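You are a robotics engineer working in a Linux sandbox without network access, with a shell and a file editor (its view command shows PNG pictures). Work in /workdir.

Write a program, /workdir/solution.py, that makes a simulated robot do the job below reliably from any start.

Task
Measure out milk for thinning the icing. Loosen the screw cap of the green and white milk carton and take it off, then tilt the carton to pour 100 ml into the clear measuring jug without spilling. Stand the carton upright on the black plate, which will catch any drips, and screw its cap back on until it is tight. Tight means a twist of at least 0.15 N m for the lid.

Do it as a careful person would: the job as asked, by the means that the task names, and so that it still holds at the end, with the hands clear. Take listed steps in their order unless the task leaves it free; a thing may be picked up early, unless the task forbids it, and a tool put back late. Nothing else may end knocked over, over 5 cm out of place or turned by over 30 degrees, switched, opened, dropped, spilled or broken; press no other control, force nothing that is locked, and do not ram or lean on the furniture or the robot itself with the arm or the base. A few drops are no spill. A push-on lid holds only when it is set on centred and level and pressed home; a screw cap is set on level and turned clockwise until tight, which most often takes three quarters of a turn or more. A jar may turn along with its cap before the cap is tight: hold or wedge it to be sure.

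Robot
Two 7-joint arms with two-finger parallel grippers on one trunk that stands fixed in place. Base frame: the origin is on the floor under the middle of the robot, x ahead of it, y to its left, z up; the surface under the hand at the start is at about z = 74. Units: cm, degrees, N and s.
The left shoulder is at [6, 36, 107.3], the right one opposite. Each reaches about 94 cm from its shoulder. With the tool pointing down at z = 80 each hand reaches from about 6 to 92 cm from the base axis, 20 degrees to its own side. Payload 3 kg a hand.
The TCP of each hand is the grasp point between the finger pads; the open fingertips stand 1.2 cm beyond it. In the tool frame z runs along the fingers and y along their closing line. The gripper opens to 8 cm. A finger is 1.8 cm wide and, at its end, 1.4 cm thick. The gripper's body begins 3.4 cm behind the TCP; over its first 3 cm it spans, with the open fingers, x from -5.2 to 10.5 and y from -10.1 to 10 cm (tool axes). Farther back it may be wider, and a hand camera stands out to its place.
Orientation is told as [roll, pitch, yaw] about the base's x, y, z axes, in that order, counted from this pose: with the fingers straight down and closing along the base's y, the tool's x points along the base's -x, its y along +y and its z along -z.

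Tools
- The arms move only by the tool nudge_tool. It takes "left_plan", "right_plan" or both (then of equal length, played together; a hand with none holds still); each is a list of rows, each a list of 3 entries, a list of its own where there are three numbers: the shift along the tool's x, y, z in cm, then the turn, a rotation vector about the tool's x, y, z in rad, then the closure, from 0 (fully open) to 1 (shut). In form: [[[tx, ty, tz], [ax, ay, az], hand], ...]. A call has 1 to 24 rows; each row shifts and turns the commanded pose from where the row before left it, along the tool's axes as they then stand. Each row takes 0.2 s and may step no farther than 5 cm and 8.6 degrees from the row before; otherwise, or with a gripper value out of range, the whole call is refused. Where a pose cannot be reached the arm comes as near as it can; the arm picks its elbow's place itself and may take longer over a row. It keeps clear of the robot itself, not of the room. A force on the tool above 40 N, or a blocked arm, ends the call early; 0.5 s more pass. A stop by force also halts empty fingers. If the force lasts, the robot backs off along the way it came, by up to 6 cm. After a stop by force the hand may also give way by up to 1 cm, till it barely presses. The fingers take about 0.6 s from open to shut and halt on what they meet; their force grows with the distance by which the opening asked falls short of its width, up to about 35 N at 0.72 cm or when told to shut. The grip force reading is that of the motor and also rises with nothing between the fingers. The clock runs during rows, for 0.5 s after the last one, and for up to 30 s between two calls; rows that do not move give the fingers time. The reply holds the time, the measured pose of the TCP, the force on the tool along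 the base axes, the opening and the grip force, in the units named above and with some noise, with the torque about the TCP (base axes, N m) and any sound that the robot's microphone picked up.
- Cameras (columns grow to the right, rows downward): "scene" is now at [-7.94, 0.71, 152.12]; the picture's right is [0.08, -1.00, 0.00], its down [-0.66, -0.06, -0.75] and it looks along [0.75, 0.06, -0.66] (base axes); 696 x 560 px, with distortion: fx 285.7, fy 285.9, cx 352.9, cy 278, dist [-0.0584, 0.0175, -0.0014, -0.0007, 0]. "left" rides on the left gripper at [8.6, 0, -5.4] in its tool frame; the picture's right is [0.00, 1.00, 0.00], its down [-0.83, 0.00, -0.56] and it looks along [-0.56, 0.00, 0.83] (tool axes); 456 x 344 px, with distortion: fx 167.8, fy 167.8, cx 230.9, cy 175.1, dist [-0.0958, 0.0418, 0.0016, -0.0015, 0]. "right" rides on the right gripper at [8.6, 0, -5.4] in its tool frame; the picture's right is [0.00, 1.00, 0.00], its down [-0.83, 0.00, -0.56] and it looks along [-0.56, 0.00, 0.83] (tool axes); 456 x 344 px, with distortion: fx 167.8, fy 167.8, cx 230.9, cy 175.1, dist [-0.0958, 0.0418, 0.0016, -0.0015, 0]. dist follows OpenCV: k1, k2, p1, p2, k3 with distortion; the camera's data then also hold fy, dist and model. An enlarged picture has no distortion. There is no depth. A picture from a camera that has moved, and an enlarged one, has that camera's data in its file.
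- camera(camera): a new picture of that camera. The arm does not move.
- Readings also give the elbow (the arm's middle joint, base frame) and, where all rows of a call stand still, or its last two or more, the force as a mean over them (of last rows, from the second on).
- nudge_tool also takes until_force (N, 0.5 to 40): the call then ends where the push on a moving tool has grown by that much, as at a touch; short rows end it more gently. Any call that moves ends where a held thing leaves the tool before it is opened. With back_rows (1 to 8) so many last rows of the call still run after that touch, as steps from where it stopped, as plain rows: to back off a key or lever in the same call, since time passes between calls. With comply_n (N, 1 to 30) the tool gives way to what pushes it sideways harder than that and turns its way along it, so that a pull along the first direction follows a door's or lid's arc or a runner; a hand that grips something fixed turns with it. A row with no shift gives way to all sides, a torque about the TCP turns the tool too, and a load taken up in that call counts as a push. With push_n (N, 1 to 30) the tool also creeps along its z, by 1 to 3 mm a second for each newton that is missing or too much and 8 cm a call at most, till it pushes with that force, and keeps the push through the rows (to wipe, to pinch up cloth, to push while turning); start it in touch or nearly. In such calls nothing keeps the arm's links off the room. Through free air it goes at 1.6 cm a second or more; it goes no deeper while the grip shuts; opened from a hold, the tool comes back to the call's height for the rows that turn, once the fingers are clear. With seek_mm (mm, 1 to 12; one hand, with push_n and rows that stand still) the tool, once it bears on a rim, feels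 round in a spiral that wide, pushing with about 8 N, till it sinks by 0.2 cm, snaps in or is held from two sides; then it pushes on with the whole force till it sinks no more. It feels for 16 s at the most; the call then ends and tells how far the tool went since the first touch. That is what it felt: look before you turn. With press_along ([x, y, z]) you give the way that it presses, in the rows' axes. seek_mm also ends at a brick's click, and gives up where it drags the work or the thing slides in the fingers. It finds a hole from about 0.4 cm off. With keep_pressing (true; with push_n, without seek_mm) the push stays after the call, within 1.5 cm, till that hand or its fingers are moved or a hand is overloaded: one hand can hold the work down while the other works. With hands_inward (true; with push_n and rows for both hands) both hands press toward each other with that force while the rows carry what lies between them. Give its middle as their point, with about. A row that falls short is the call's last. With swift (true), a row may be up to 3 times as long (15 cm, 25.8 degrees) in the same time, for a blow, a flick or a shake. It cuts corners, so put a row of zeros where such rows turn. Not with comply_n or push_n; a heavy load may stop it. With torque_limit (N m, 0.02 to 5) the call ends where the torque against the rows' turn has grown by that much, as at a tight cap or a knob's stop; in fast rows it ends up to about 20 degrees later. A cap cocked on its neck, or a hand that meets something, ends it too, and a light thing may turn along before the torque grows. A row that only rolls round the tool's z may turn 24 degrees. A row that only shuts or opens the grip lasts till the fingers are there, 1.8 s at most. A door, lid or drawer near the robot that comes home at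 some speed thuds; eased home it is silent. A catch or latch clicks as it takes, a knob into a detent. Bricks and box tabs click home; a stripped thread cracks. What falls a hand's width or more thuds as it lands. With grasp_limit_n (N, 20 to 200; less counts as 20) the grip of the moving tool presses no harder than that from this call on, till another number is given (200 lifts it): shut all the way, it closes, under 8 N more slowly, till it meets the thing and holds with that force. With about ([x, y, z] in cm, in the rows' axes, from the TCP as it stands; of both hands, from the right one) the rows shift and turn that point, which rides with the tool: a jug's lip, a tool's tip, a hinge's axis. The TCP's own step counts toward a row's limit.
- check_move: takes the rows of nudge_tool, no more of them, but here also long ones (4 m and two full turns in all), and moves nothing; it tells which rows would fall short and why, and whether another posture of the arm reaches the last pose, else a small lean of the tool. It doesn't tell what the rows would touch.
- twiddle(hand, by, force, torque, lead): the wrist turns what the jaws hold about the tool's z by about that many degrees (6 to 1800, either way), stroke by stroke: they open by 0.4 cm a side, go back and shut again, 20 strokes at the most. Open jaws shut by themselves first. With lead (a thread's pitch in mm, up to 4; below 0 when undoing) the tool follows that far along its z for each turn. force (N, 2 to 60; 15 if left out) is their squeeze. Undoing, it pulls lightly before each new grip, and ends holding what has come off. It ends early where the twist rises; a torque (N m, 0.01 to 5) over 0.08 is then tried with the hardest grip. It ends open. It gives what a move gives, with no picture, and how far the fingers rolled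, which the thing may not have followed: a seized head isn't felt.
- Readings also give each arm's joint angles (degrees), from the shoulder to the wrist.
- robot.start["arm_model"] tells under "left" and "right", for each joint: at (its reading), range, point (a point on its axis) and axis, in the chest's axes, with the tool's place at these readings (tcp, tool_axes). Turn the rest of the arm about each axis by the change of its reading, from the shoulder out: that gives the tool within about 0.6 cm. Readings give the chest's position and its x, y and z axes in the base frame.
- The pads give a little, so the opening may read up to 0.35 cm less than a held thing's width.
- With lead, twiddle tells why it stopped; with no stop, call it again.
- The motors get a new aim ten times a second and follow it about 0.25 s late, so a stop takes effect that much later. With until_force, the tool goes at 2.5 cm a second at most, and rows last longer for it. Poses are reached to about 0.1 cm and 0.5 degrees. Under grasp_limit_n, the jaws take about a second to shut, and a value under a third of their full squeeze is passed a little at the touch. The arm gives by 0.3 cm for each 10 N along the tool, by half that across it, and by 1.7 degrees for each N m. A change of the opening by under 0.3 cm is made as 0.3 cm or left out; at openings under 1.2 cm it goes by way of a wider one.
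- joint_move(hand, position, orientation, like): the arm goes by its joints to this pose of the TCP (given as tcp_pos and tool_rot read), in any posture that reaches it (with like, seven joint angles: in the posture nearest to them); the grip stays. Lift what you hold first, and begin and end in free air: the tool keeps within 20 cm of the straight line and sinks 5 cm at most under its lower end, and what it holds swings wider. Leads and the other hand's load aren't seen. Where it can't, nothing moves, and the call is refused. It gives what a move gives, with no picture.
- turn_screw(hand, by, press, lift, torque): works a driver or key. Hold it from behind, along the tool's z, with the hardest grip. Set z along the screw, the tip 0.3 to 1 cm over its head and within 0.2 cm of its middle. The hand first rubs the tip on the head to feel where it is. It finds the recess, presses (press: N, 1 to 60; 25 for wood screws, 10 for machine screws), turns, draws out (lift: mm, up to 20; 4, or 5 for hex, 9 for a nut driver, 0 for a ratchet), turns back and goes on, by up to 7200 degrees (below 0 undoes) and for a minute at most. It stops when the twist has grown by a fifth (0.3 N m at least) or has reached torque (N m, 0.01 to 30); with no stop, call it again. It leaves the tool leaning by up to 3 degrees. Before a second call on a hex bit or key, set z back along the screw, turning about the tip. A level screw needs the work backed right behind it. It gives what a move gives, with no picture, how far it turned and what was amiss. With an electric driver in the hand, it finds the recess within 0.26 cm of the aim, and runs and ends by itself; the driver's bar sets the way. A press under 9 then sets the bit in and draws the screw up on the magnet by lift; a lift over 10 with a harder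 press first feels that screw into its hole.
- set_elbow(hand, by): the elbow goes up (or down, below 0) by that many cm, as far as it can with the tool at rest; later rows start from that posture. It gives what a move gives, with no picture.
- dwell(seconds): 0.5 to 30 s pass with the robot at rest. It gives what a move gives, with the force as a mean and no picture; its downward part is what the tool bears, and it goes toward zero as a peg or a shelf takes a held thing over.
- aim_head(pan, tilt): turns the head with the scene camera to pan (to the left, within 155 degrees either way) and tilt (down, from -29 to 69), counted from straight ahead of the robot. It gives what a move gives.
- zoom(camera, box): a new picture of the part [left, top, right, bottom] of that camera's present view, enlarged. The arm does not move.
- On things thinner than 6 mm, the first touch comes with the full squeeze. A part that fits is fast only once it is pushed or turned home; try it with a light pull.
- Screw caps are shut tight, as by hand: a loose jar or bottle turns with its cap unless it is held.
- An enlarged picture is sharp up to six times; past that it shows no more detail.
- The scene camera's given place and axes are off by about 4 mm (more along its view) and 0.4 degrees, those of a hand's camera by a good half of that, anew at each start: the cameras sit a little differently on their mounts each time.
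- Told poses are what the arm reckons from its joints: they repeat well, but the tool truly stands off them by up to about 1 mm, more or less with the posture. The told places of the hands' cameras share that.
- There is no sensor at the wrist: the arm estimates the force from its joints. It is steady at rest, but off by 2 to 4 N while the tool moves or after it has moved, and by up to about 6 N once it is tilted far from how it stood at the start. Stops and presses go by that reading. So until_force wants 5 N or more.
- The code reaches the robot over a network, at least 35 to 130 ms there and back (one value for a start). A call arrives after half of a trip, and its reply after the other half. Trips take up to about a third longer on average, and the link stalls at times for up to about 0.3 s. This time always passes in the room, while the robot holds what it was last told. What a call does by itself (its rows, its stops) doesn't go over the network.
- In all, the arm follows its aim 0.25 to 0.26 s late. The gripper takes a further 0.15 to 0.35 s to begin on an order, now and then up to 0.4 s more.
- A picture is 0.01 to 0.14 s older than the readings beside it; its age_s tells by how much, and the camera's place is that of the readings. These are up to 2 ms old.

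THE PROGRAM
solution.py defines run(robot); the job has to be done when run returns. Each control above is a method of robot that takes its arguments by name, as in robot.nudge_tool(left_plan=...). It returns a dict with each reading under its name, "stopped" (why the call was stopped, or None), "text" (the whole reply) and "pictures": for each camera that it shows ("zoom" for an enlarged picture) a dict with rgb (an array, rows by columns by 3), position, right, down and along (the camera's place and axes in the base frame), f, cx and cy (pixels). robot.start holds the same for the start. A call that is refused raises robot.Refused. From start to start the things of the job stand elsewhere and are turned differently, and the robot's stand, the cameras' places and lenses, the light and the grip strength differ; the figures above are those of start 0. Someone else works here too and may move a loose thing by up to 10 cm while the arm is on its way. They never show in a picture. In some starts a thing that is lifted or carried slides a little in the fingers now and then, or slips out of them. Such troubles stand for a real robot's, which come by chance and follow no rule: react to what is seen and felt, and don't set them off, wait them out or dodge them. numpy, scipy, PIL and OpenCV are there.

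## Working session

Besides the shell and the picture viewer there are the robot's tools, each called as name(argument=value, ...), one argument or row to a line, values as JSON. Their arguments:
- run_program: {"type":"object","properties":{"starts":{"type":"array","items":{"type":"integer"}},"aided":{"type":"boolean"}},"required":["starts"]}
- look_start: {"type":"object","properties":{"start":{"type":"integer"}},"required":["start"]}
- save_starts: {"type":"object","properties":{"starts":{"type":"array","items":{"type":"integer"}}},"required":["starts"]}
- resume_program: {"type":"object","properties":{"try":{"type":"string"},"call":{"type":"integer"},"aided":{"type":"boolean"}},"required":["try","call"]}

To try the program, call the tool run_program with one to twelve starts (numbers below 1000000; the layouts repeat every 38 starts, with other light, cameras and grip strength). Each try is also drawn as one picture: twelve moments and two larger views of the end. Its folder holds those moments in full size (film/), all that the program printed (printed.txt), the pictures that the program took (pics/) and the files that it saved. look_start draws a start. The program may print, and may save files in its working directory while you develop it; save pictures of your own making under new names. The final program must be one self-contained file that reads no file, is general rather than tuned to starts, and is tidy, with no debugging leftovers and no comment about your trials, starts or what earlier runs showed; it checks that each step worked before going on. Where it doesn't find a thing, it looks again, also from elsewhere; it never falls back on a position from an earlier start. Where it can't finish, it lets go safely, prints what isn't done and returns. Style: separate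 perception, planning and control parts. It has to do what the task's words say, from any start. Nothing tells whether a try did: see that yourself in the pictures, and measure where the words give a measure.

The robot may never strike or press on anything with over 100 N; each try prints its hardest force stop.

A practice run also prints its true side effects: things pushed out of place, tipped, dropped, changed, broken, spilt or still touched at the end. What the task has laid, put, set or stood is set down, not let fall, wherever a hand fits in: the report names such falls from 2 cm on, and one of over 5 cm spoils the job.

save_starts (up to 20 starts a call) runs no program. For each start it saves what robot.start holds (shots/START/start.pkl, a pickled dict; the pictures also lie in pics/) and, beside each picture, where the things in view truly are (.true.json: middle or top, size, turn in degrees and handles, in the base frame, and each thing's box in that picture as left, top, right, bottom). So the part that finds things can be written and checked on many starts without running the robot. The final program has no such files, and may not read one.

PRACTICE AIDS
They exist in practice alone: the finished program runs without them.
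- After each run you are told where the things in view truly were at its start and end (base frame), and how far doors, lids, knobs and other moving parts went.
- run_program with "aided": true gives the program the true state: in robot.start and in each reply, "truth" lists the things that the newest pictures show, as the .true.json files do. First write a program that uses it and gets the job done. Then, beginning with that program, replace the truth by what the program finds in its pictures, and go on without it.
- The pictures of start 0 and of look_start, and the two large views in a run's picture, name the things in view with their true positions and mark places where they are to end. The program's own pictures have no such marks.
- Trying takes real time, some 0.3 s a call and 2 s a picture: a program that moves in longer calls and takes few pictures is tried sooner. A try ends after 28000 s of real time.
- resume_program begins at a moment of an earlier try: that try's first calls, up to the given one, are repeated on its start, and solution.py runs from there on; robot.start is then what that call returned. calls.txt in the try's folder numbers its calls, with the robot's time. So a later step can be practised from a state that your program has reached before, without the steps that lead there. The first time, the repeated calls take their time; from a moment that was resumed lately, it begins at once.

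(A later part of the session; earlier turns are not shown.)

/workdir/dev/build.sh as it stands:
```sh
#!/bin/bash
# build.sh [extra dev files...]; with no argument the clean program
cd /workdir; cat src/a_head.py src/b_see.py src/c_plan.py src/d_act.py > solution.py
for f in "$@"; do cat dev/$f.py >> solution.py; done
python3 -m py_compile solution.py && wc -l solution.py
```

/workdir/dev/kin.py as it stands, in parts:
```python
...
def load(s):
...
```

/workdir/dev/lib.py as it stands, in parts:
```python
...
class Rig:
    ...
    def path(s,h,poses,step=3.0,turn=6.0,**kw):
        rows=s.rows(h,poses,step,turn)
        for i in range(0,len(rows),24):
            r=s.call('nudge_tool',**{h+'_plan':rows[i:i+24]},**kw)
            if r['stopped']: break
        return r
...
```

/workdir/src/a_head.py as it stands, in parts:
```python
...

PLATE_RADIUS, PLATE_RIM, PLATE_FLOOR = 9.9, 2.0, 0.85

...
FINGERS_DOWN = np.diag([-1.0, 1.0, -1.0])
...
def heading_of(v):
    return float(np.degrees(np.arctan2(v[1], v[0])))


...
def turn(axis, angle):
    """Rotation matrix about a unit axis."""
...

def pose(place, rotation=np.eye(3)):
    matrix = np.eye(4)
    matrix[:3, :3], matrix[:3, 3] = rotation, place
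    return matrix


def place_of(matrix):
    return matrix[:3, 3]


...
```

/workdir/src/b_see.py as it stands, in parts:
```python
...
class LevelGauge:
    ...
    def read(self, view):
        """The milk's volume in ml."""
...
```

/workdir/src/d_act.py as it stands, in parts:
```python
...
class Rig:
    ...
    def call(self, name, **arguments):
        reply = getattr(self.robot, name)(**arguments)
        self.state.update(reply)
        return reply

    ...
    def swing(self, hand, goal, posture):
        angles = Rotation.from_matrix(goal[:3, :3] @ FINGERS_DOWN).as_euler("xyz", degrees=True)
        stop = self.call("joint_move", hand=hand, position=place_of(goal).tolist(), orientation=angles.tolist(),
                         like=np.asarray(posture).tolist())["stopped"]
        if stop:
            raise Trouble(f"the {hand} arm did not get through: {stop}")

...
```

```bash
cd /workdir; ls runs/012_start5/pics/*.png | xargs -n1 basename | tr '\n' ' '; cat dev/mont.py; cat dev/vis.py; cat dev/p2.py; cat > dev/lg.py <<'E'
import pickle,glob,os,json,numpy as np,cv2
def loadrun(d):
    L=pickle.load(open(d+'/log.pkl','rb'))['log']
    fs=sorted(f for f in glob.glob(d+'/pics/*.png') if not os.path.basename(f).startswith('000_'))
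    assert len(fs)==len(L),(len(fs),len(L))
    for f,l in zip(fs,L): l['file']=f
    return L
if __name__=='__main__':
    import sys
    for l in loadrun(sys.argv[1]): print(os.path.basename(l['file']),l['camera'],'/'.join(l['stack'][1:-1]))
E
python3 dev/lg.py runs/012_start5 | grep -v 'watch_level\|tilt_to'
```

```text
000_left.png 000_right.png 000_scene.png 005_scene.png 006_zoom.png 007_left.png 008_right.png 009_zoom.png 010_zoom.png 011_zoom.png 017_right.png 018_zoom.png 022_right.png 024_right.png 028_right.png 032_zoom.png 034_zoom.png 041_zoom.png 045_zoom.png 046_zoom.png 051_right.png 053_right.png 056_zoom.png 057_zoom.png 066_right.png 068_right.png 070_right.png 073_right.png 074_zoom.png 076_right.png 078_zoom.png 081_zoom.png 083_right.png 085_zoom.png 087_zoom.png 090_right.png 092_zoom.png 094_zoom.png 096_right.png 099_zoom.png 101_zoom.png 103_right.png 105_zoom.png 107_zoom.png 110_right.png 112_zoom.png 114_zoom.png 116_right.png 118_zoom.png 121_zoom.png 123_right.png 125_zoom.png 127_zoom.png 129_right.png 132_zoom.png 134_zoom.png 136_right.png 138_zoom.png 140_zoom.png 142_right.png 145_zoom.png 147_zoom.png 149_right.png 151_zoom.png 153_zoom.png 155_right.png 158_zoom.png 160_zoom.png 162_zoom.png 164_right.png 166_zoom.png 168_zoom.png 171_zoom.png 173_zoom.png 175_zoom.png 177_zoom.png 179_zoom.png 181_zoom.png 183_right.png 186_zoom.png 188_zoom.png 190_right.png 192_zoom.png 194_zoom.png 196_zoom.png 198_zoom.png 201_zoom.png 203_zoom.png 205_zoom.png 208_zoom.png 212_right.png 214_zoom.png 217_zoom.png 223_zoom.png 224_zoom.png 230_right.png 232_right.png 234_right.png 236_zoom.png 237_zoom.png 240_right.png 246_zoom.png 248_zoom.png 249_zoom.png 263_right.png 264_zoom.png import sys, cv2, numpy as np, glob
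# usage: mont.py out cols height files...
out,cols,H=sys.argv[1],int(sys.argv[2]),int(sys.argv[3]); ims=[]
for f in sys.argv[4:]:
    im=cv2.imread(f); s=H/im.shape[0]; im=cv2.resize(im,None,fx=s,fy=s,interpolation=cv2.INTER_AREA if s<1 else cv2.INTER_CUBIC)
    cv2.putText(im,f.split('/')[-1][:-4],(4,16),0,0.5,(0,0,255),1); ims.append(im)
W=max(i.shape[1] for i in ims)
def pad(x):
    o=np.zeros((H,W,3),np.uint8); o[:min(H,x.shape[0]),:x.shape[1]]=x[:H]; return o
ims=[pad(i) for i in ims]
while len(ims)%cols: ims.append(np.zeros((H,W,3),np.uint8))
cv2.imwrite(out,np.vstack([np.hstack(ims[i:i+cols]) for i in range(0,len(ims),cols)]))
import numpy as np, cv2, json
from lib import project
np.set_printoptions(precision=3,suppress=True,linewidth=200)
def load_pic(f):
    c={k:(np.array(v) if isinstance(v,list) else v) for k,v in json.load(open(f+'.json')).items()}
    c['rgb']=cv2.imread(f+'.png')[:,:,::-1].copy(); return c
def circle(x,y,z,r,n=90):
    a=np.linspace(0,2*np.pi,n); return np.c_[x+r*np.cos(a),y+r*np.sin(a),np.full(n,z)]
def draw(c,curves,S=2,col=(255,0,0),gain=1):
    im=c['rgb'].astype(float); im=np.clip((im-im.mean())*gain+im.mean() if gain!=1 else im,0,255).astype(np.uint8)
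    im=cv2.resize(im,None,fx=S,fy=S,interpolation=cv2.INTER_CUBIC)
    for X in curves:
        for u,v in (project(c,X)+0.5)*S-0.5:
            if abs(u)<1e4 and abs(v)<1e4: cv2.circle(im,(int(round(u)),int(round(v))),1,col,-1)
    return im[:,:,::-1].copy()
def ray(c,u,v):
    d=c['along']+(u-c['cx'])/c['f']*c['right']+(v-c['cy'])/c['f']*c['down']; return d/np.linalg.norm(d)
import sys; sys.path.insert(0,'/workdir/dev')
import numpy as np

exec(open('/workdir/src/a_head.py').read()); exec(open('/workdir/src/b_see.py').read()); exec(open('/workdir/src/c_plan.py').read())
from kin import load
import time
np.set_printoptions(precision=0,suppress=True,linewidth=200)
def things(s):
    d,T=load(s); c=T['milk carton']; j=T['measuring jug']
    return d,Carton(at_height(c['centre'],74),c['yaw']),Jug(at_height(j['centre'],74)-1.75*towards(j['yaw']),j['yaw']),Plate(at_height(T['side plate']['centre'],74))
if __name__=='__main__':
  for s in range(38):
    d,C,J,P=things(s); A=Arm(d,'right'); L=Arm(d,'left'); t=time.time()
    b=heading_of(C.foot-A.shoulder)
    lok=L.solve(pose(at_height(C.foot,105),down_hand(-60)),[30,20,0,90,0,60,-30],40)
    print(s,'left',None if lok is None else round(lok[3]),end=' ')
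    for k in range(4):
        h=wrap(C.yaw+90*k); rel=wrap(h-b)
        if abs(rel)>140: continue
        best=None
        for sw in (-40,-20,0,20,40):
          for fam in (-1,1):
            q=A.solve(grasp_pose(C.foot,h),[b-sw*0.7,40,sw,120,fam*(180-max(30,abs(rel))),80,0],40)
            if q is None: continue
            back=grasp_pose(C.foot,h,STAND_OFF)
            Q=A.follow(q,[back,pose(at_height(place_of(back),READY_Z),back[:3,:3])])
            if Q is None: continue
            B=A.sweep(Q); g=gap_to([J],B); low=(B[:,2]-B[:,3]).min()-74; fr=min(A.freedom(x) for x in Q)
            sc=min(g,4)+min(low,3.2)+min(fr,25)/10
            if best is None or sc>best[0]: best=(sc,g,low,fr,sw,fam)
        if best: print('| rel %d gap %.1f low %.1f fr %d sw %d fam %d'%(rel,*best[1:]),end=' ')
    print()
005_scene.png scene g/survey/picture
006_zoom.png scene g/survey/close_up/close_up
007_left.png left g/survey/picture
008_right.png right g/survey/picture
009_zoom.png scene g/survey/close_up/close_up
010_zoom.png left g/survey/close_up/close_up
011_zoom.png right g/survey/close_up/close_up
017_right.png right take_carton/g/grasp_carton/g/look_at_carton/picture
018_zoom.png right take_carton/g/grasp_carton/g/look_at_carton/close_up/close_up
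022_right.png right take_carton/g/grasp_carton/picture
024_right.png right take_carton/g/grasp_carton/picture
028_right.png right take_carton/g/grasp_carton/picture
032_zoom.png left despite_slips/g/uncap/g/find_neck/close_up
034_zoom.png left despite_slips/g/uncap/g/find_neck/close_up
041_zoom.png left despite_slips/g/uncap/cap_view/close_up
045_zoom.png left despite_slips/pour/g/look_at_jug/look_again/close_up/close_up
046_zoom.png left despite_slips/pour/g/look_at_jug/look_again/close_up/close_up
051_right.png right despite_slips/pour/carry_along/g/check_hold/picture
053_right.png right despite_slips/pour/carry_along/g/check_hold/picture
056_zoom.png left despite_slips/pour/g/look_at_jug/look_again/close_up/close_up
057_zoom.png left despite_slips/pour/g/look_at_jug/look_again/close_up/close_up
066_right.png right despite_slips/pour/carry_along/g/check_hold/picture
074_zoom.png left despite_slips/pour/level_view/close_up
208_zoom.png left despite_slips/pour/g/meter_out/level_view/close_up
217_zoom.png left despite_slips/pour/g/meter_out/level_view/close_up
223_zoom.png left despite_slips/stand_on_plate/g/look_at_plate/look_again/close_up/close_up
224_zoom.png left despite_slips/stand_on_plate/g/look_at_plate/look_again/close_up/close_up
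230_right.png right despite_slips/stand_on_plate/carry_along/g/check_hold/picture
232_right.png right despite_slips/stand_on_plate/carry_along/g/check_hold/picture
234_right.png right despite_slips/stand_on_plate/carry_along/g/check_hold/picture
236_zoom.png left despite_slips/stand_on_plate/g/look_at_plate/look_again/close_up/close_up
237_zoom.png left despite_slips/stand_on_plate/g/look_at_plate/look_again/close_up/close_up
240_right.png right despite_slips/stand_on_plate/g/set_down/g/check_hold/picture
246_zoom.png left despite_slips/g/recap/g/find_neck/close_up
248_zoom.png left despite_slips/g/recap/g/find_neck/close_up
249_zoom.png left despite_slips/g/recap/cap_view/close_up
263_right.png right inspect/g/look_at_carton/picture
264_zoom.png right inspect/g/look_at_carton/close_up/close_up
```

```bash
cd /workdir/runs/012_start5/pics; python3 ../../../dev/mont.py /workdir/tmp/m1.png 4 344 006_zoom.png 007_left.png 008_right.png 009_zoom.png 010_zoom.png 011_zoom.png 017_right.png 018_zoom.png 022_right.png 024_right.png 028_right.png 032_zoom.png 034_zoom.png 041_zoom.png 045_zoom.png 046_zoom.png; python3 ../../../dev/mont.py /workdir/tmp/m2.png 4 344 056_zoom.png 057_zoom.png 074_zoom.png 158_zoom.png 217_zoom.png 164_right.png 223_zoom.png 224_zoom.png 236_zoom.png 237_zoom.png 240_right.png 246_zoom.png 248_zoom.png 249_zoom.png 263_right.png 264_zoom.png
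```

```text
(no output)
```

View /workdir/tmp/m1.png

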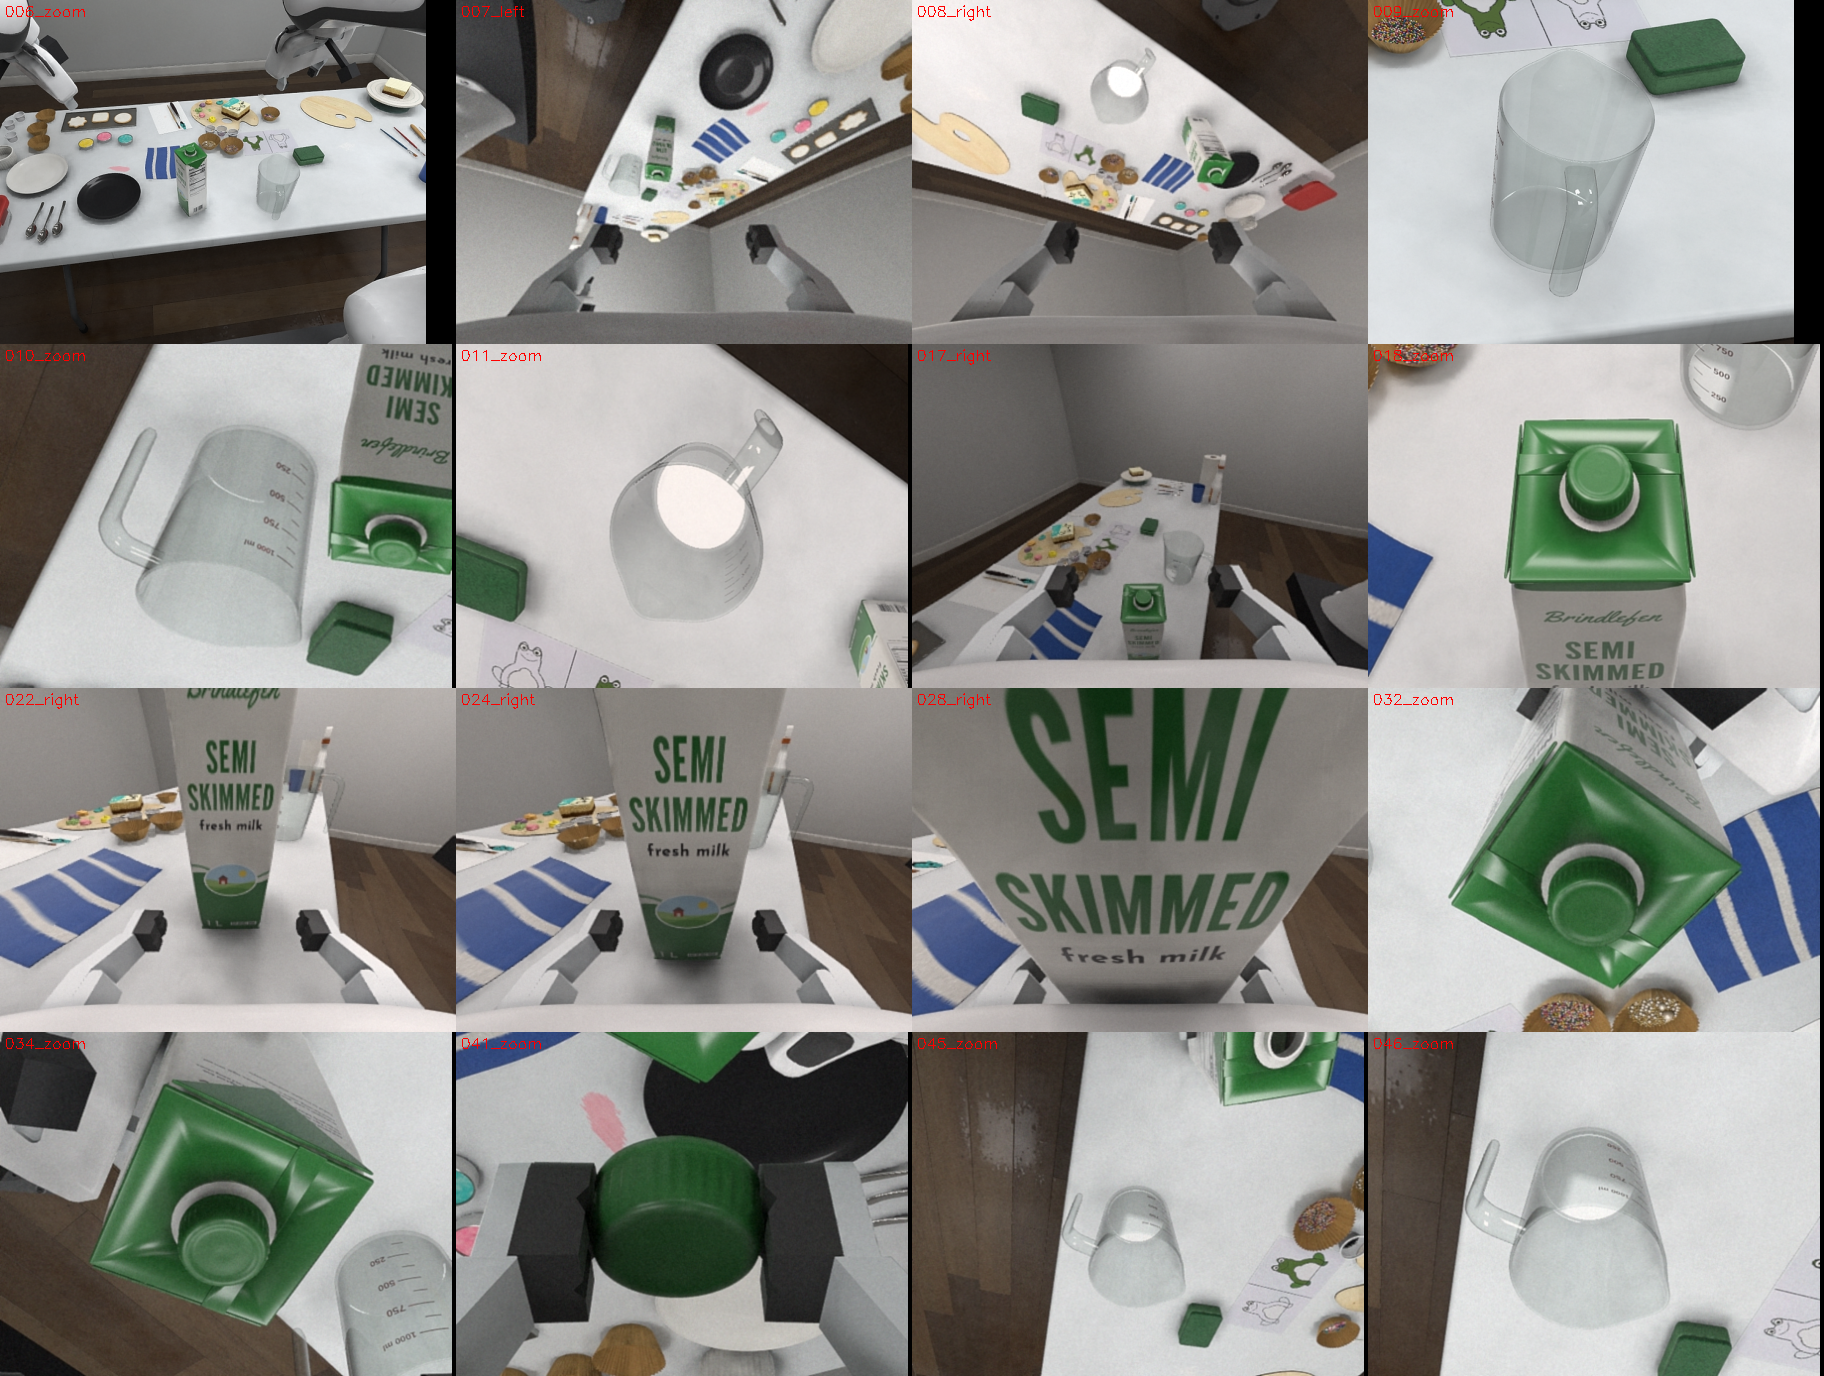

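View /workdir/tmp/m2.png

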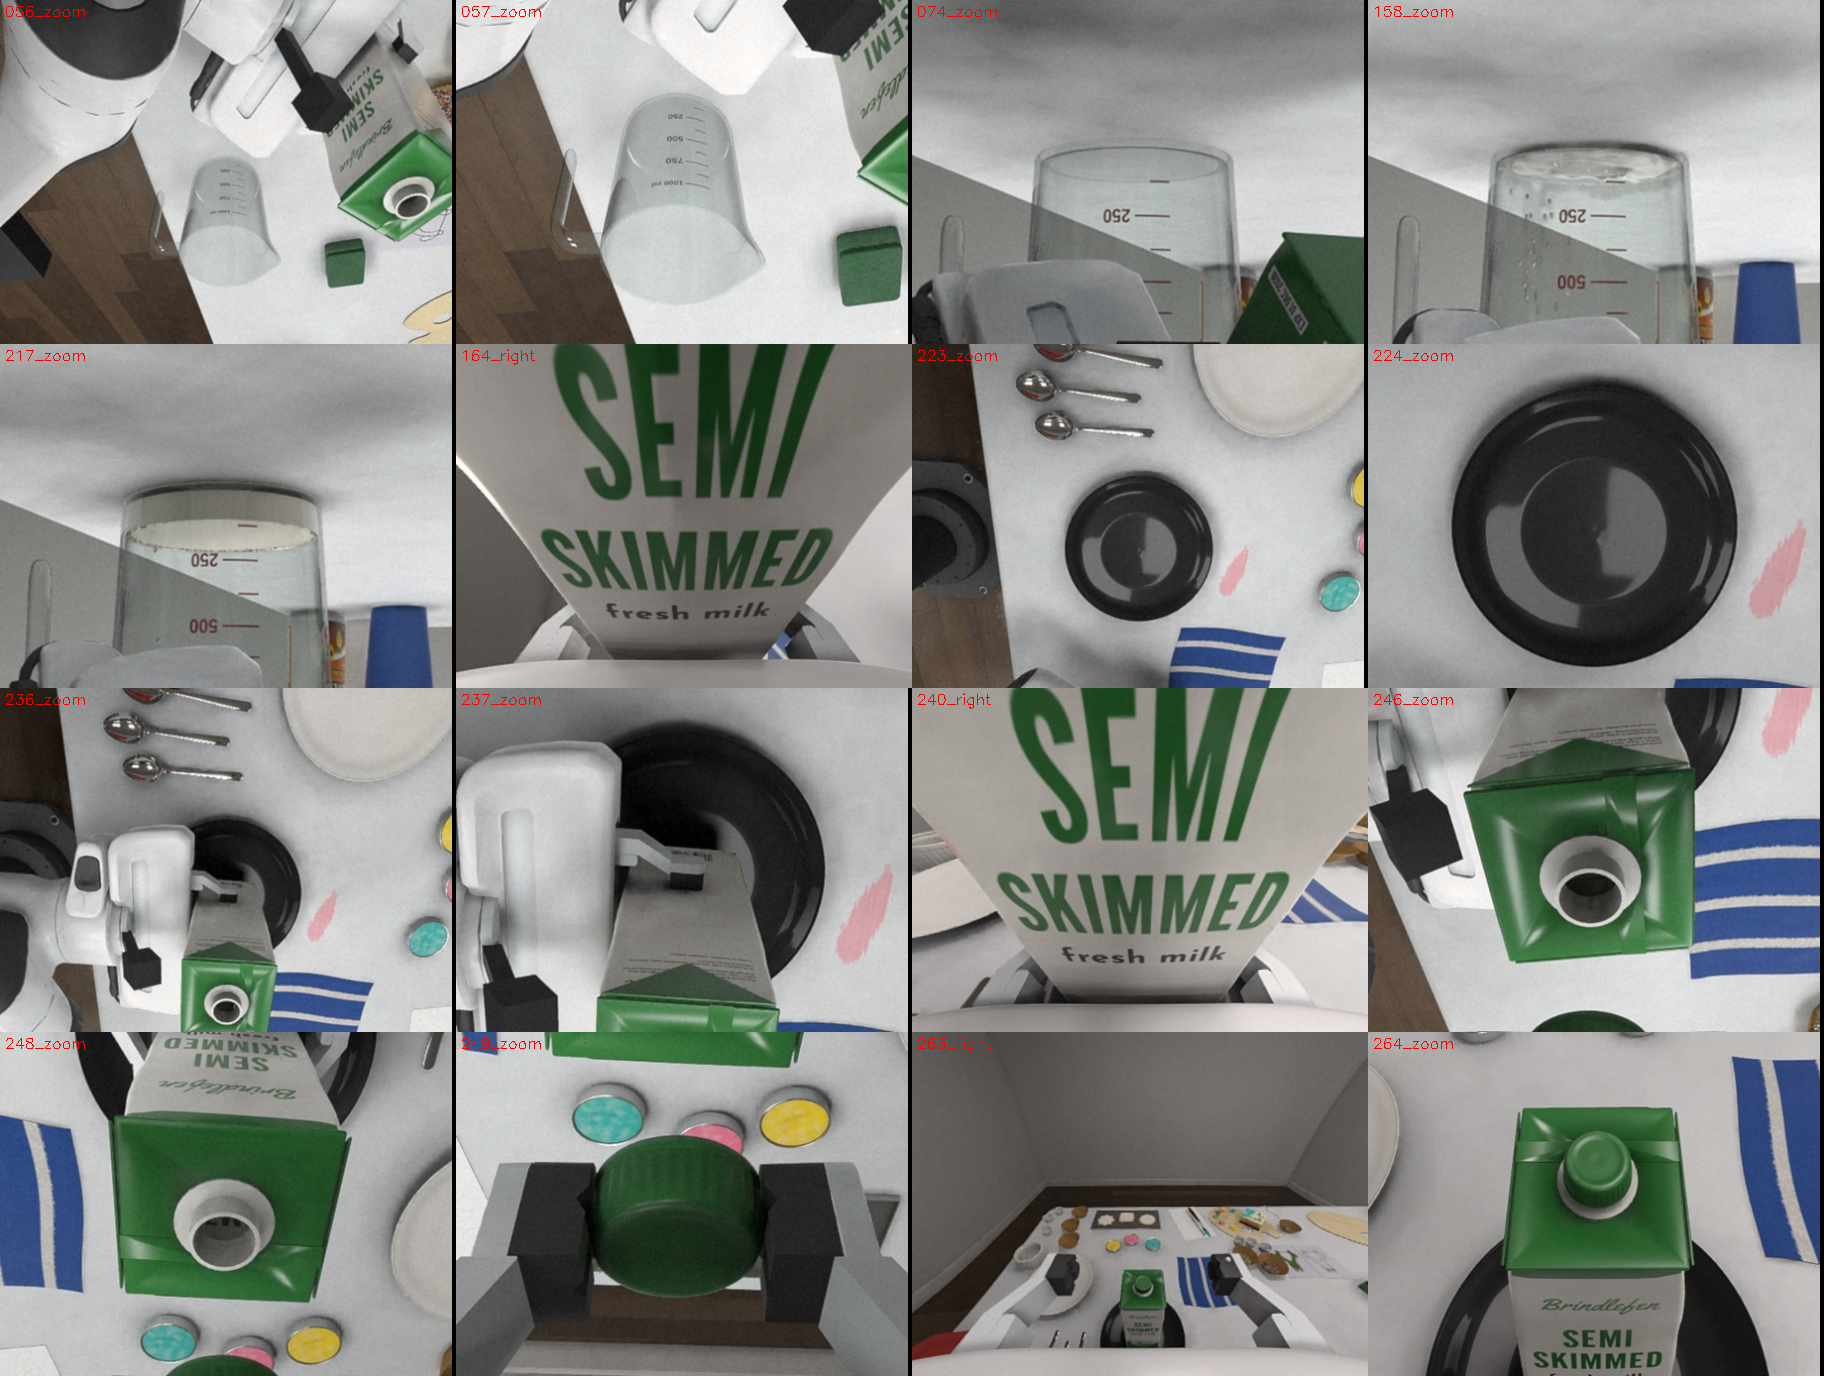

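```bash
cd /workdir; sed -i 's/PLATE_RADIUS, PLATE_RIM, PLATE_FLOOR = 9.9, 2.0, 0.85/PLATE_RADIUS, PLATE_RIM, PLATE_FLOOR = 9.9, 2.0, 0.6/' src/a_head.py
python3 - <<'E'
s=open('/workdir/src/a_head.py').read()
s=s.replace('''def pose(place, rotation=np.eye(3)):''','''def roll_pitch_yaw(rotation):
    """Angles about the fixed x, y and z axes; with a pitch of 90 degrees any yaw will do."""
    yaw = heading_of(rotation[:, 0])
    rest = turn(Z, -yaw) @ rotation
    return [heading_of((rest[1, 1], -rest[1, 2])), heading_of((rest[0, 0], -rest[2, 0])), yaw]


def pose(place, rotation=np.eye(3)):''',1)
open('/workdir/src/a_head.py','w').write(s)
s=open('/workdir/src/d_act.py').read()
s=s.replace('''        angles = Rotation.from_matrix(goal[:3, :3] @ FINGERS_DOWN).as_euler("xyz", degrees=True)
        stop = self.call("joint_move", hand=hand, position=place_of(goal).tolist(), orientation=angles.tolist(),''','''        angles = roll_pitch_yaw(goal[:3, :3] @ FINGERS_DOWN)
        stop = self.call("joint_move", hand=hand, position=place_of(goal).tolist(), orientation=angles,''')
open('/workdir/src/d_act.py','w').write(s)
exec(open('/workdir/src/a_head.py').read())
for R in list(Rotation.random(5).as_matrix())+[turn(Z,40)@turn(Y,-90),turn(Z,-66)@turn(Y,90)@turn(X,10)]:
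    print(np.abs(Rotation.from_euler('xyz',roll_pitch_yaw(R),degrees=True).as_matrix()-R).max())
E
dev/build.sh dbg stubs
```

```text
2.220446049250313e-16
2.7755575615628914e-16
2.7755575615628914e-16
2.220446049250313e-16
3.885780586188048e-16
1.2717406425706356e-16
1.3592773886445157e-16
1364 solution.py
```

run_program(
  starts=[0,1,2,3,9,10,15,18,20,29,33,7],
  aided=true,
)

```text
start 0: the program ran to its end; ended at 298 s after 258 calls; force stops 0; side effects: milk tipped; milk is still touched; milk/cap is still touched; picture: runs/013_start0/film.png
truly, at the start (base frame, cm): milk carton middle [56.0, -3.6, 85.6], turned 13.0 degrees; measuring jug middle [60.8, -22.5, 81.2], turned -93.0 degrees; side plate middle [57.7, 18.1, 75.0], turned -179.0 degrees; lid middle [56.0, -3.6, 97.1], turned 13.0 degrees
truly, at the end (base frame, cm): milk carton middle [59.9, -10.5, 95.0], turned 3.0 degrees; measuring jug middle [60.8, -22.5, 81.2], turned -93.0 degrees; side plate middle [57.7, 18.1, 75.0], turned -179.0 degrees; lid middle [72.1, 4.6, 87.3], turned -152.0 degrees; wiping cloth middle [79.2, -1.3, 74.1], its own corners [[87.6, -10.2, 74.2], [88.1, 6.7, 74.2], [71.3, 7.4, 74.1], [70.8, -9.5, 74.1]], 100% lying open; pan of teal food paint middle [93.4, 15.0, 74.7], turned 78.0 degrees; baking case of sugar pearls middle [86.2, -16.7, 75.5], turned 90.0 degrees; pan of pink food paint middle [96.0, 23.2, 74.7], turned 98.0 degrees; portion cup of gold sugar shapes middle [93.4, -18.3, 75.5], turned 90.0 degrees; baking case of rainbow sprinkles middle [82.4, -24.7, 75.5], turned 90.0 degrees; pan of yellow food paint middle [92.8, 29.7, 74.7], turned 115.0 degrees; teaspoon middle [58.0, 33.5, 74.7], turned -180.0 degrees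; portion cup of pink sugar crystals middle [92.5, -22.8, 75.5], turned 90.0 degrees; portion cup of black sugar middle [89.7, -26.7, 75.5], turned 90.0 degrees; paper towel middle [107.7, -2.9, 74.0], its own corners [[119.6, -7.7, 74.0], [117.0, 6.1, 74.0], [95.8, 2.0, 74.0], [98.5, -11.8, 74.0]], 100% lying open; flat paint brush middle [107.3, -4.6, 74.4], turned -168.0 degrees
 [0.39, 0.55, -0.15] TRUE milk [59.9, -10.5] y3 t97 z[90.2, 99.9]
 296.2 read 0.0 ml tilt 97.00 Fz -3.93
 297.9 read 0.0 ml tilt 97.00 Fz -3.85
!! meter_out Trouble('the carton ran dry at 0 ml')
Not done: pour 100 ml, stand the carton on the plate, screw the cap on tight (the carton ran dry at 0 ml)
..................................................................................................................................................................................................................................................................................................................................................................................................................................................................................................................................................................................................................................................................................................................................................................................................................................................................................................................................................................................................................................................................................................................................................................................................................................................................................................................................................................................................................................................................................................................................................................................................................................................................................................................................................................................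..................................................................................................................................................................................................................................................................................................................................................................................................
END ['pour 100 ml', 'stand the carton on the plate', 'screw the cap on tight'] 0 ml at 97.0 297.9

start 1: the program ran to its end; ended at 346 s after 293 calls; force stops 0; side effects: milk tipped; milk is still touched; milk/cap is still touched; picture: runs/013_start1/film.png
truly, at the start (base frame, cm): milk carton middle [52.7, -22.9, 85.6], turned 0.0 degrees; measuring jug middle [64.1, -35.2, 81.2], turned 94.0 degrees; side plate middle [59.4, 13.7, 75.0], turned 6.0 degrees; lid middle [52.7, -22.9, 97.1], turned 0.0 degrees
truly, at the end (base frame, cm): milk carton middle [54.4, -33.8, 95.0], turned 165.0 degrees; measuring jug middle [64.1, -35.2, 81.2], turned 94.0 degrees; side plate middle [59.4, 13.7, 75.0], turned 6.0 degrees; lid middle [73.7, -4.0, 87.7], turned -65.0 degrees; wiping cloth middle [84.2, -6.2, 74.1], its own corners [[92.6, -15.2, 74.2], [93.1, 1.7, 74.2], [76.3, 2.4, 74.1], [75.8, -14.4, 74.1]], 100% lying open; baking case of sugar pearls middle [91.2, -21.7, 75.5], turned 90.0 degrees; pan of teal food paint middle [98.4, 10.0, 74.7], turned 78.0 degrees; baking case of rainbow sprinkles middle [87.4, -29.7, 75.5], turned 90.0 degrees; portion cup of gold sugar shapes middle [98.4, -23.3, 75.5], turned 90.0 degrees; portion cup of pink sugar crystals middle [97.5, -27.7, 75.5], turned 90.0 degrees; teaspoon middle [63.0, 28.5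, 74.7], turned -180.0 degrees; pan of pink food paint middle [101.0, 18.2, 74.7], turned 98.0 degrees; pan of yellow food paint middle [97.8, 24.7, 74.7], turned 115.0 degrees; teaspoon middle [61.2, 32.1, 74.7], turned 178.0 degrees; table sponge middle [78.7, -56.5, 75.6]; flat paint brush middle [112.3, -9.5, 74.4], turned -168.0 degrees
[0.23, -0.04, 0.16] TRUE milk [54.4, -33.8] y165 t97 z[90.1, 99.9]
 343.8 read 0.0 ml tilt 97.00 Fz -4.07
 345.5 read 0.0 ml tilt 97.00 Fz -4.0
!! meter_out Trouble('the carton ran dry at 0 ml')
Not done: pour 100 ml, stand the carton on the plate, screw the cap on tight (the carton ran dry at 0 ml)
...........................................................................................................................................................................................................................................................................................................................................................................................................................................................................................................................................................................................................................................................................................................................................................................................................................................................................................................................................................................................................................................................................................................................................................................................................................................................................................................................................................................................................................................................................................................................................................................................................................................................................................................................................................................................................................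.........................................................................................................................................................................................................................................................................................................................................................
END ['pour 100 ml', 'stand the carton on the plate', 'screw the cap on tight'] 0 ml at 97.0 345.5

start 2: the program ran to its end; ended at 93 s after 44 calls; force stops 0; side effects: milk is still touched; milk/cap is still touched; picture: runs/013_start2/film.png
truly, at the start (base frame, cm): milk carton middle [56.6, -0.8, 85.6], turned -2.0 degrees; measuring jug middle [65.5, -17.1, 81.2], turned 83.0 degrees; side plate middle [60.9, 15.9, 75.0], turned -178.0 degrees; lid middle [56.6, -0.8, 97.1], turned -2.0 degrees; teaspoon middle [63.0, 33.5, 74.7], turned -180.0 degrees; teaspoon middle [61.2, 37.1, 74.7], turned 178.0 degrees
truly, at the end (base frame, cm): milk carton middle [54.5, -4.2, 85.8], turned -12.0 degrees; measuring jug middle [65.5, -17.1, 81.2], turned 83.0 degrees; side plate middle [60.9, 15.9, 75.0], turned -178.0 degrees; lid middle [32.9, 50.0, 119.2], turned -52.0 degrees; wiping cloth middle [84.2, -1.3, 74.1], its own corners [[92.6, -10.2, 74.2], [93.1, 6.7, 74.2], [76.3, 7.4, 74.1], [75.8, -9.5, 74.1]], 100% lying open; teaspoon middle [63.0, 33.5, 74.7], turned -180.0 degrees; baking case of rainbow sprinkles middle [87.4, -24.7, 75.5], turned 90.0 degrees; baking case of sugar pearls middle [91.2, -16.7, 75.5], turned 90.0 degrees; teaspoon middle [61.2, 37.1, 74.7], turned 178.0 degrees
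udge_tool 93.1 left [33.02, 50.03, 120.03] q [-22 -46  -4 140  -3  86 -24] F [1.6, 0.5, 0.4] M [0.06, 0.06, 0.15] o 2.61 
!! shift_carton Trouble('there is no free spot for the carton')
Not done: pour 100 ml, stand the carton on the plate, screw the cap on tight (there is no free spot for the carton)
..................................................................................................................................................................................................................................................................................................................................................................................................................................................................................................................................................................................................................................................................................................................................................................................................................................................................................................................................................................................................................................................................................................................................................................................................................................................................................................................................................................................................................................................................................................................................................................................................................................................................................................................................................................................................................................................................................................................................................................................................................................................................................................................................................................................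..
END ['pour 100 ml', 'stand the carton on the plate', 'screw the cap on tight'] 0 ml at 45.0 93.1

start 3: the program ran to its end; ended at 367 s after 265 calls; force stops 0; side effects: none; picture: runs/013_start3/film.png
truly, at the start (base frame, cm): milk carton middle [68.1, -20.6, 85.6], turned 178.0 degrees; measuring jug middle [59.0, -36.3, 81.2], turned -4.0 degrees; side plate middle [58.0, 12.6, 75.0], turned -11.0 degrees; lid middle [68.1, -20.6, 97.1], turned 178.0 degrees; teaspoon middle [58.0, 28.5, 74.7], turned -180.0 degrees; wiping cloth middle [79.2, -6.3, 74.1], its own corners [[87.6, -15.2, 74.2], [88.1, 1.7, 74.2], [71.3, 2.4, 74.1], [70.8, -14.5, 74.1]], 100% lying open
truly, at the end (base frame, cm): milk carton middle [58.0, 12.6, 86.3], turned 179.0 degrees; measuring jug middle [59.0, -36.3, 81.2], turned -4.0 degrees; side plate middle [58.0, 12.6, 75.0], turned -11.0 degrees; lid middle [58.0, 12.6, 97.7], turned -138.0 degrees; teaspoon middle [58.0, 28.5, 74.7], turned -180.0 degrees; teaspoon middle [56.2, 32.1, 74.7], turned 178.0 degrees
48.6, 12.76, 83.15] q [  78   47  -14  111 -106   73  -19] F [1.4, 1.0, 0.3] M [-0.09, 0.08, -0.15] o 8.01 
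    nudge_tool 367.3 right [48.82, 12.71, 114.06] q [  78    8  -16  120 -106   68  -48] F [1.1, -1.2, -0.3] M [-0.05, -0.05, -0.01] o 8.01 
 367.3 look_at_carton Carton(foot=array([58. , 12.6, 74.6]), yaw=179.0) TRUE milk [58.0, 12.6] y179 t0 z[74.6, 97.9]
DONE
....................................................................................................................................................................................................................................................................................................................................................................................................................................................................................................................................................................................................................................................................................................................................................................................................................................................................................................................................................................................................................................................................................................................................................................................................................................................................................................................................................................................................................................................................................................................................................................................................................................................................................................................................................................................................................................................................................................................................................................................................................................................................................................................................................................................
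END [] 105 ml at 87.2 367.3

start 9: the program ran to its end; ended at 228 s after 166 calls; force stops 0; side effects: milk is still touched; picture: runs/013_start9/film.png
truly, at the start (base frame, cm): milk carton middle [60.0, -0.3, 85.6], turned 152.0 degrees; measuring jug middle [57.5, -44.2, 81.2], turned 8.0 degrees; side plate middle [73.6, 20.0, 75.0], turned -6.0 degrees; lid middle [60.0, -0.3, 97.1], turned 152.0 degrees; teaspoon middle [63.0, 33.5, 74.7], turned -180.0 degrees; teaspoon middle [61.2, 37.1, 74.7], turned 178.0 degrees
truly, at the end (base frame, cm): milk carton middle [64.9, -22.1, 90.0], turned 156.0 degrees; measuring jug middle [57.5, -44.2, 81.2], turned 8.0 degrees; side plate middle [73.6, 20.0, 75.0], turned -6.0 degrees; baking case of rainbow sprinkles middle [87.4, -24.7, 75.5], turned 90.0 degrees; lid middle [56.2, 4.2, 75.8], turned -6.0 degrees; baking case of sugar pearls middle [91.2, -16.7, 75.5], turned 90.0 degrees; wiping cloth middle [84.2, -1.3, 74.1], its own corners [[92.6, -10.2, 74.2], [93.1, 6.7, 74.2], [76.3, 7.4, 74.1], [75.8, -9.5, 74.1]], 100% lying open; portion cup of black sugar middle [94.7, -26.7, 75.5], turned 90.0 degrees; frog pattern card middle [90.5, -40.0, 74.0], its own corners [[97.5, -50.8, 74.0], [97.6, -29.2, 74.0], [83.6, -29.2, 74.0], [83.5, -50.8, 74.0]], 100% lying open; table sponge middle [78.7, -51.5, 75.6]; portion cup of pink sugar crystals middle [97.5, -22.8, 75.5], turned 90.0 degrees
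gh: stopped in row 10 (left hand): the held thing left the tool; the commanded pose is now the measured one')
Not done: stand the carton on the plate, screw the cap on tight (the left arm did not get through: stopped in row 10 (left hand): the held thing left the tool; the commanded pose is now the measured one)
......................................................................................................................................................................................................................................................................................................................................................................................................................................................................................................................................................................................................................................................................................................................................................................................................................................................................................................................................................................................................................................................................................................................................................................................................................................................................................................................................................................................................................................................................................................................................................................................................................................................................................................................................................................................................................................................................................................................................................................................................................................................................................................................................................................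..............
END ['stand the carton on the plate', 'screw the cap on tight'] 112 ml at 82.9 227.5

start 10: the program ran to its end; ended at 337 s after 234 calls; force stops 0; side effects: none; picture: runs/013_start10/film.png
truly, at the start (base frame, cm): milk carton middle [71.2, -15.4, 85.6], turned 122.0 degrees; measuring jug middle [55.7, -23.6, 81.2], turned -84.0 degrees; side plate middle [62.8, 18.1, 75.0], turned -165.0 degrees; lid middle [71.2, -15.4, 97.1], turned 122.0 degrees
truly, at the end (base frame, cm): milk carton middle [62.8, 18.2, 86.3], turned 179.0 degrees; measuring jug middle [55.7, -23.6, 81.2], turned -84.0 degrees; side plate middle [62.8, 18.1, 75.0], turned -165.0 degrees; lid middle [62.8, 18.2, 97.7], turned -152.0 degrees; teaspoon middle [63.0, 33.5, 74.7], turned -180.0 degrees; teaspoon middle [61.2, 37.1, 74.7], turned 178.0 degrees
l 333.9 right [53.4, 18.29, 83.14] q [ 93  62 -38  95 -90  54 -24] F [1.9, 0.8, -1.2] M [-0.22, -0.12, -0.01] o 7.96 
    nudge_tool 336.4 right [53.42, 18.35, 114.04] q [103  28 -50 104 -94  51 -50] F [1.9, 1.3, -1.9] M [-0.22, -0.09, 0.08] o 7.96 
 336.4 look_at_carton Carton(foot=array([62.8, 18.2, 74.6]), yaw=179.0) TRUE milk [62.8, 18.2] y179 t0 z[74.6, 97.9]
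DONE
....................................................................................................................................................................................................................................................................................................................................................................................................................................................................................................................................................................................................................................................................................................................................................................................................................................................................................................................................................................................................................................................................................................................................................................................................................................................................................................................................................................................................................................................................................................................................................................................................................................................................................................................................................................................................................................................................................................................................................................................................................................................................................................................................................................................
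END [] 97 ml at 83.6 336.4

start 15: the program ran to its end; ended at 26 s after 24 calls; force stops 0; side effects: milk is still touched; picture: runs/013_start15/film.png
truly, at the start (base frame, cm): milk carton middle [69.8, -13.8, 85.6], turned -151.0 degrees; measuring jug middle [56.6, -34.7, 81.2], turned -143.0 degrees; side plate middle [64.3, 5.3, 75.0], turned 84.0 degrees; lid middle [69.8, -13.8, 97.1], turned -151.0 degrees; teaspoon middle [63.0, 28.5, 74.7], turned -180.0 degrees
truly, at the end (base frame, cm): milk carton middle [69.8, -13.8, 85.6], turned -151.0 degrees; measuring jug middle [56.6, -34.7, 81.2], turned -143.0 degrees; side plate middle [64.3, 5.3, 75.0], turned 84.0 degrees; lid middle [69.8, -13.8, 97.1], turned -151.0 degrees; wiping cloth middle [84.2, -6.2, 74.1], its own corners [[92.6, -15.2, 74.2], [93.1, 1.7, 74.2], [76.3, 2.4, 74.1], [75.8, -14.4, 74.1]], 100% lying open; baking case of sugar pearls middle [91.2, -21.7, 75.5], turned 90.0 degrees; baking case of rainbow sprinkles middle [87.4, -29.7, 75.5], turned 90.0 degrees; portion cup of gold sugar shapes middle [98.4, -23.3, 75.5], turned 90.0 degrees; portion cup of black sugar middle [94.7, -31.7, 75.5], turned 90.0 degrees; portion cup of pink sugar crystals middle [97.5, -27.7, 75.5], turned 90.0 degrees; pan of teal food paint middle [98.4, 10.0, 74.7], turned 78.0 degrees; frog pattern card middle [90.5, -45.0, 74.0], its own corners [[97.5, -55.8, 74.0], [97.6, -34.2, 74.0], [83.6, -34.2, 74.0], [83.5, -55.8, 74.0]], 100% lying open; yellow icing dollop middle [107.3, -25.6, 74.9]; pink icing dollop middle [111.0, -21.8, 74.9]; teaspoon middle [63.0, 28.5, 74.7], turned -180.0 degrees; flat paint brush middle [112.3, -9.5, 74.4], turned -168.0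 degrees
loat64(-61.0)) h-61 8.5 -> True 6.85 TRUE milk [69.8, -13.8] y-151 t0 z[74.0, 97.3]
!! shift_carton Trouble('there is no free spot for the carton')
Not done: take the cap off, pour 100 ml, stand the carton on the plate, screw the cap on tight (there is no free spot for the carton)
....................................................................................................................................................................................................................................................................................................................................................................................................................................................................................................................................................................................................................................................................................................................................................................................................................................................................................................................................................................................................................................................................................................................................................................................................................................................................................................................................................................................................................................................................................................................................................................................................................................................................................................................................................................................................................................................................................................................................................................................................................................................................................................................................................................................
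END ['take the cap off', 'pour 100 ml', 'stand the carton on the plate', 'screw the cap on tight'] 0 ml at 45.0 25.6

start 18: the program ran to its end; ended at 441 s after 276 calls; force stops 0; side effects: none; picture: runs/013_start18/film.png
truly, at the start (base frame, cm): milk carton middle [72.0, -17.7, 85.6], turned 46.0 degrees; measuring jug middle [67.8, -35.2, 81.2], turned -83.0 degrees; side plate middle [55.4, 15.8, 75.0], turned -175.0 degrees; lid middle [72.0, -17.7, 97.1], turned 46.0 degrees
truly, at the end (base frame, cm): milk carton middle [55.0, 15.8, 86.3], turned 92.0 degrees; measuring jug middle [67.8, -35.2, 81.2], turned -83.0 degrees; side plate middle [55.4, 15.8, 75.0], turned -175.0 degrees; lid middle [55.0, 15.8, 97.7], turned -60.0 degrees; teaspoon middle [58.0, 33.5, 74.7], turned -180.0 degrees
ight [45.92, 15.5, 83.61] q [  72   46   -5  111 -111   78  -20] F [4.7, 0.1, -3.3] M [0.07, -0.29, -0.51] o 8.0 
    nudge_tool 440.9 right [46.0, 15.35, 114.01] q [  70    9   -4  120 -107   69  -48] F [3.7, 0.3, -3.0] M [-0.11, -0.36, -0.9] o 8.0 
 440.9 look_at_carton Carton(foot=array([55. , 15.8, 74.6]), yaw=92.0) TRUE milk [55.0, 15.8] y92 t0 z[74.6, 97.9]
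DONE
....................................................................................................................................................................................................................................................................................................................................................................................................................................................................................................................................................................................................................................................................................................................................................................................................................................................................................................................................................................................................................................................................................................................................................................................................................................................................................................................................................................................................................................................................................................................................................................................................................................................................................................................................................................................................................................................................................................................................................................................................................................................................................................................................................................................
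END [] 101 ml at 86.9 440.9

start 20: the program ran to its end; ended at 337 s after 240 calls; force stops 0; side effects: none; picture: runs/013_start20/film.png
truly, at the start (base frame, cm): milk carton middle [62.6, -6.4, 85.6], turned 5.0 degrees; measuring jug middle [57.5, -39.6, 81.2], turned -172.0 degrees; side plate middle [60.8, 16.2, 75.0], turned 164.0 degrees; lid middle [62.6, -6.4, 97.1], turned 5.0 degrees
truly, at the end (base frame, cm): milk carton middle [60.9, 16.3, 86.3], turned 0.0 degrees; measuring jug middle [57.5, -39.6, 81.2], turned -172.0 degrees; side plate middle [60.8, 16.2, 75.0], turned 164.0 degrees; lid middle [60.9, 16.3, 97.7], turned 41.0 degrees; teaspoon middle [63.0, 33.5, 74.7], turned -180.0 degrees
t [51.44, 16.3, 83.14] q [  68   50   -6  102 -111   75  -24] F [-0.1, -1.1, -0.7] M [0.16, 0.04, 0.13] o 7.96 
    nudge_tool 336.9 right [51.46, 16.48, 113.96] q [  67   15   -6  111 -107   67  -50] F [-0.1, -0.3, -2.8] M [0.24, -0.18, -0.06] o 7.96 
 336.9 look_at_carton Carton(foot=array([60.9, 16.3, 74.6]), yaw=0.0) TRUE milk [60.9, 16.3] y0 t0 z[74.6, 97.9]
DONE
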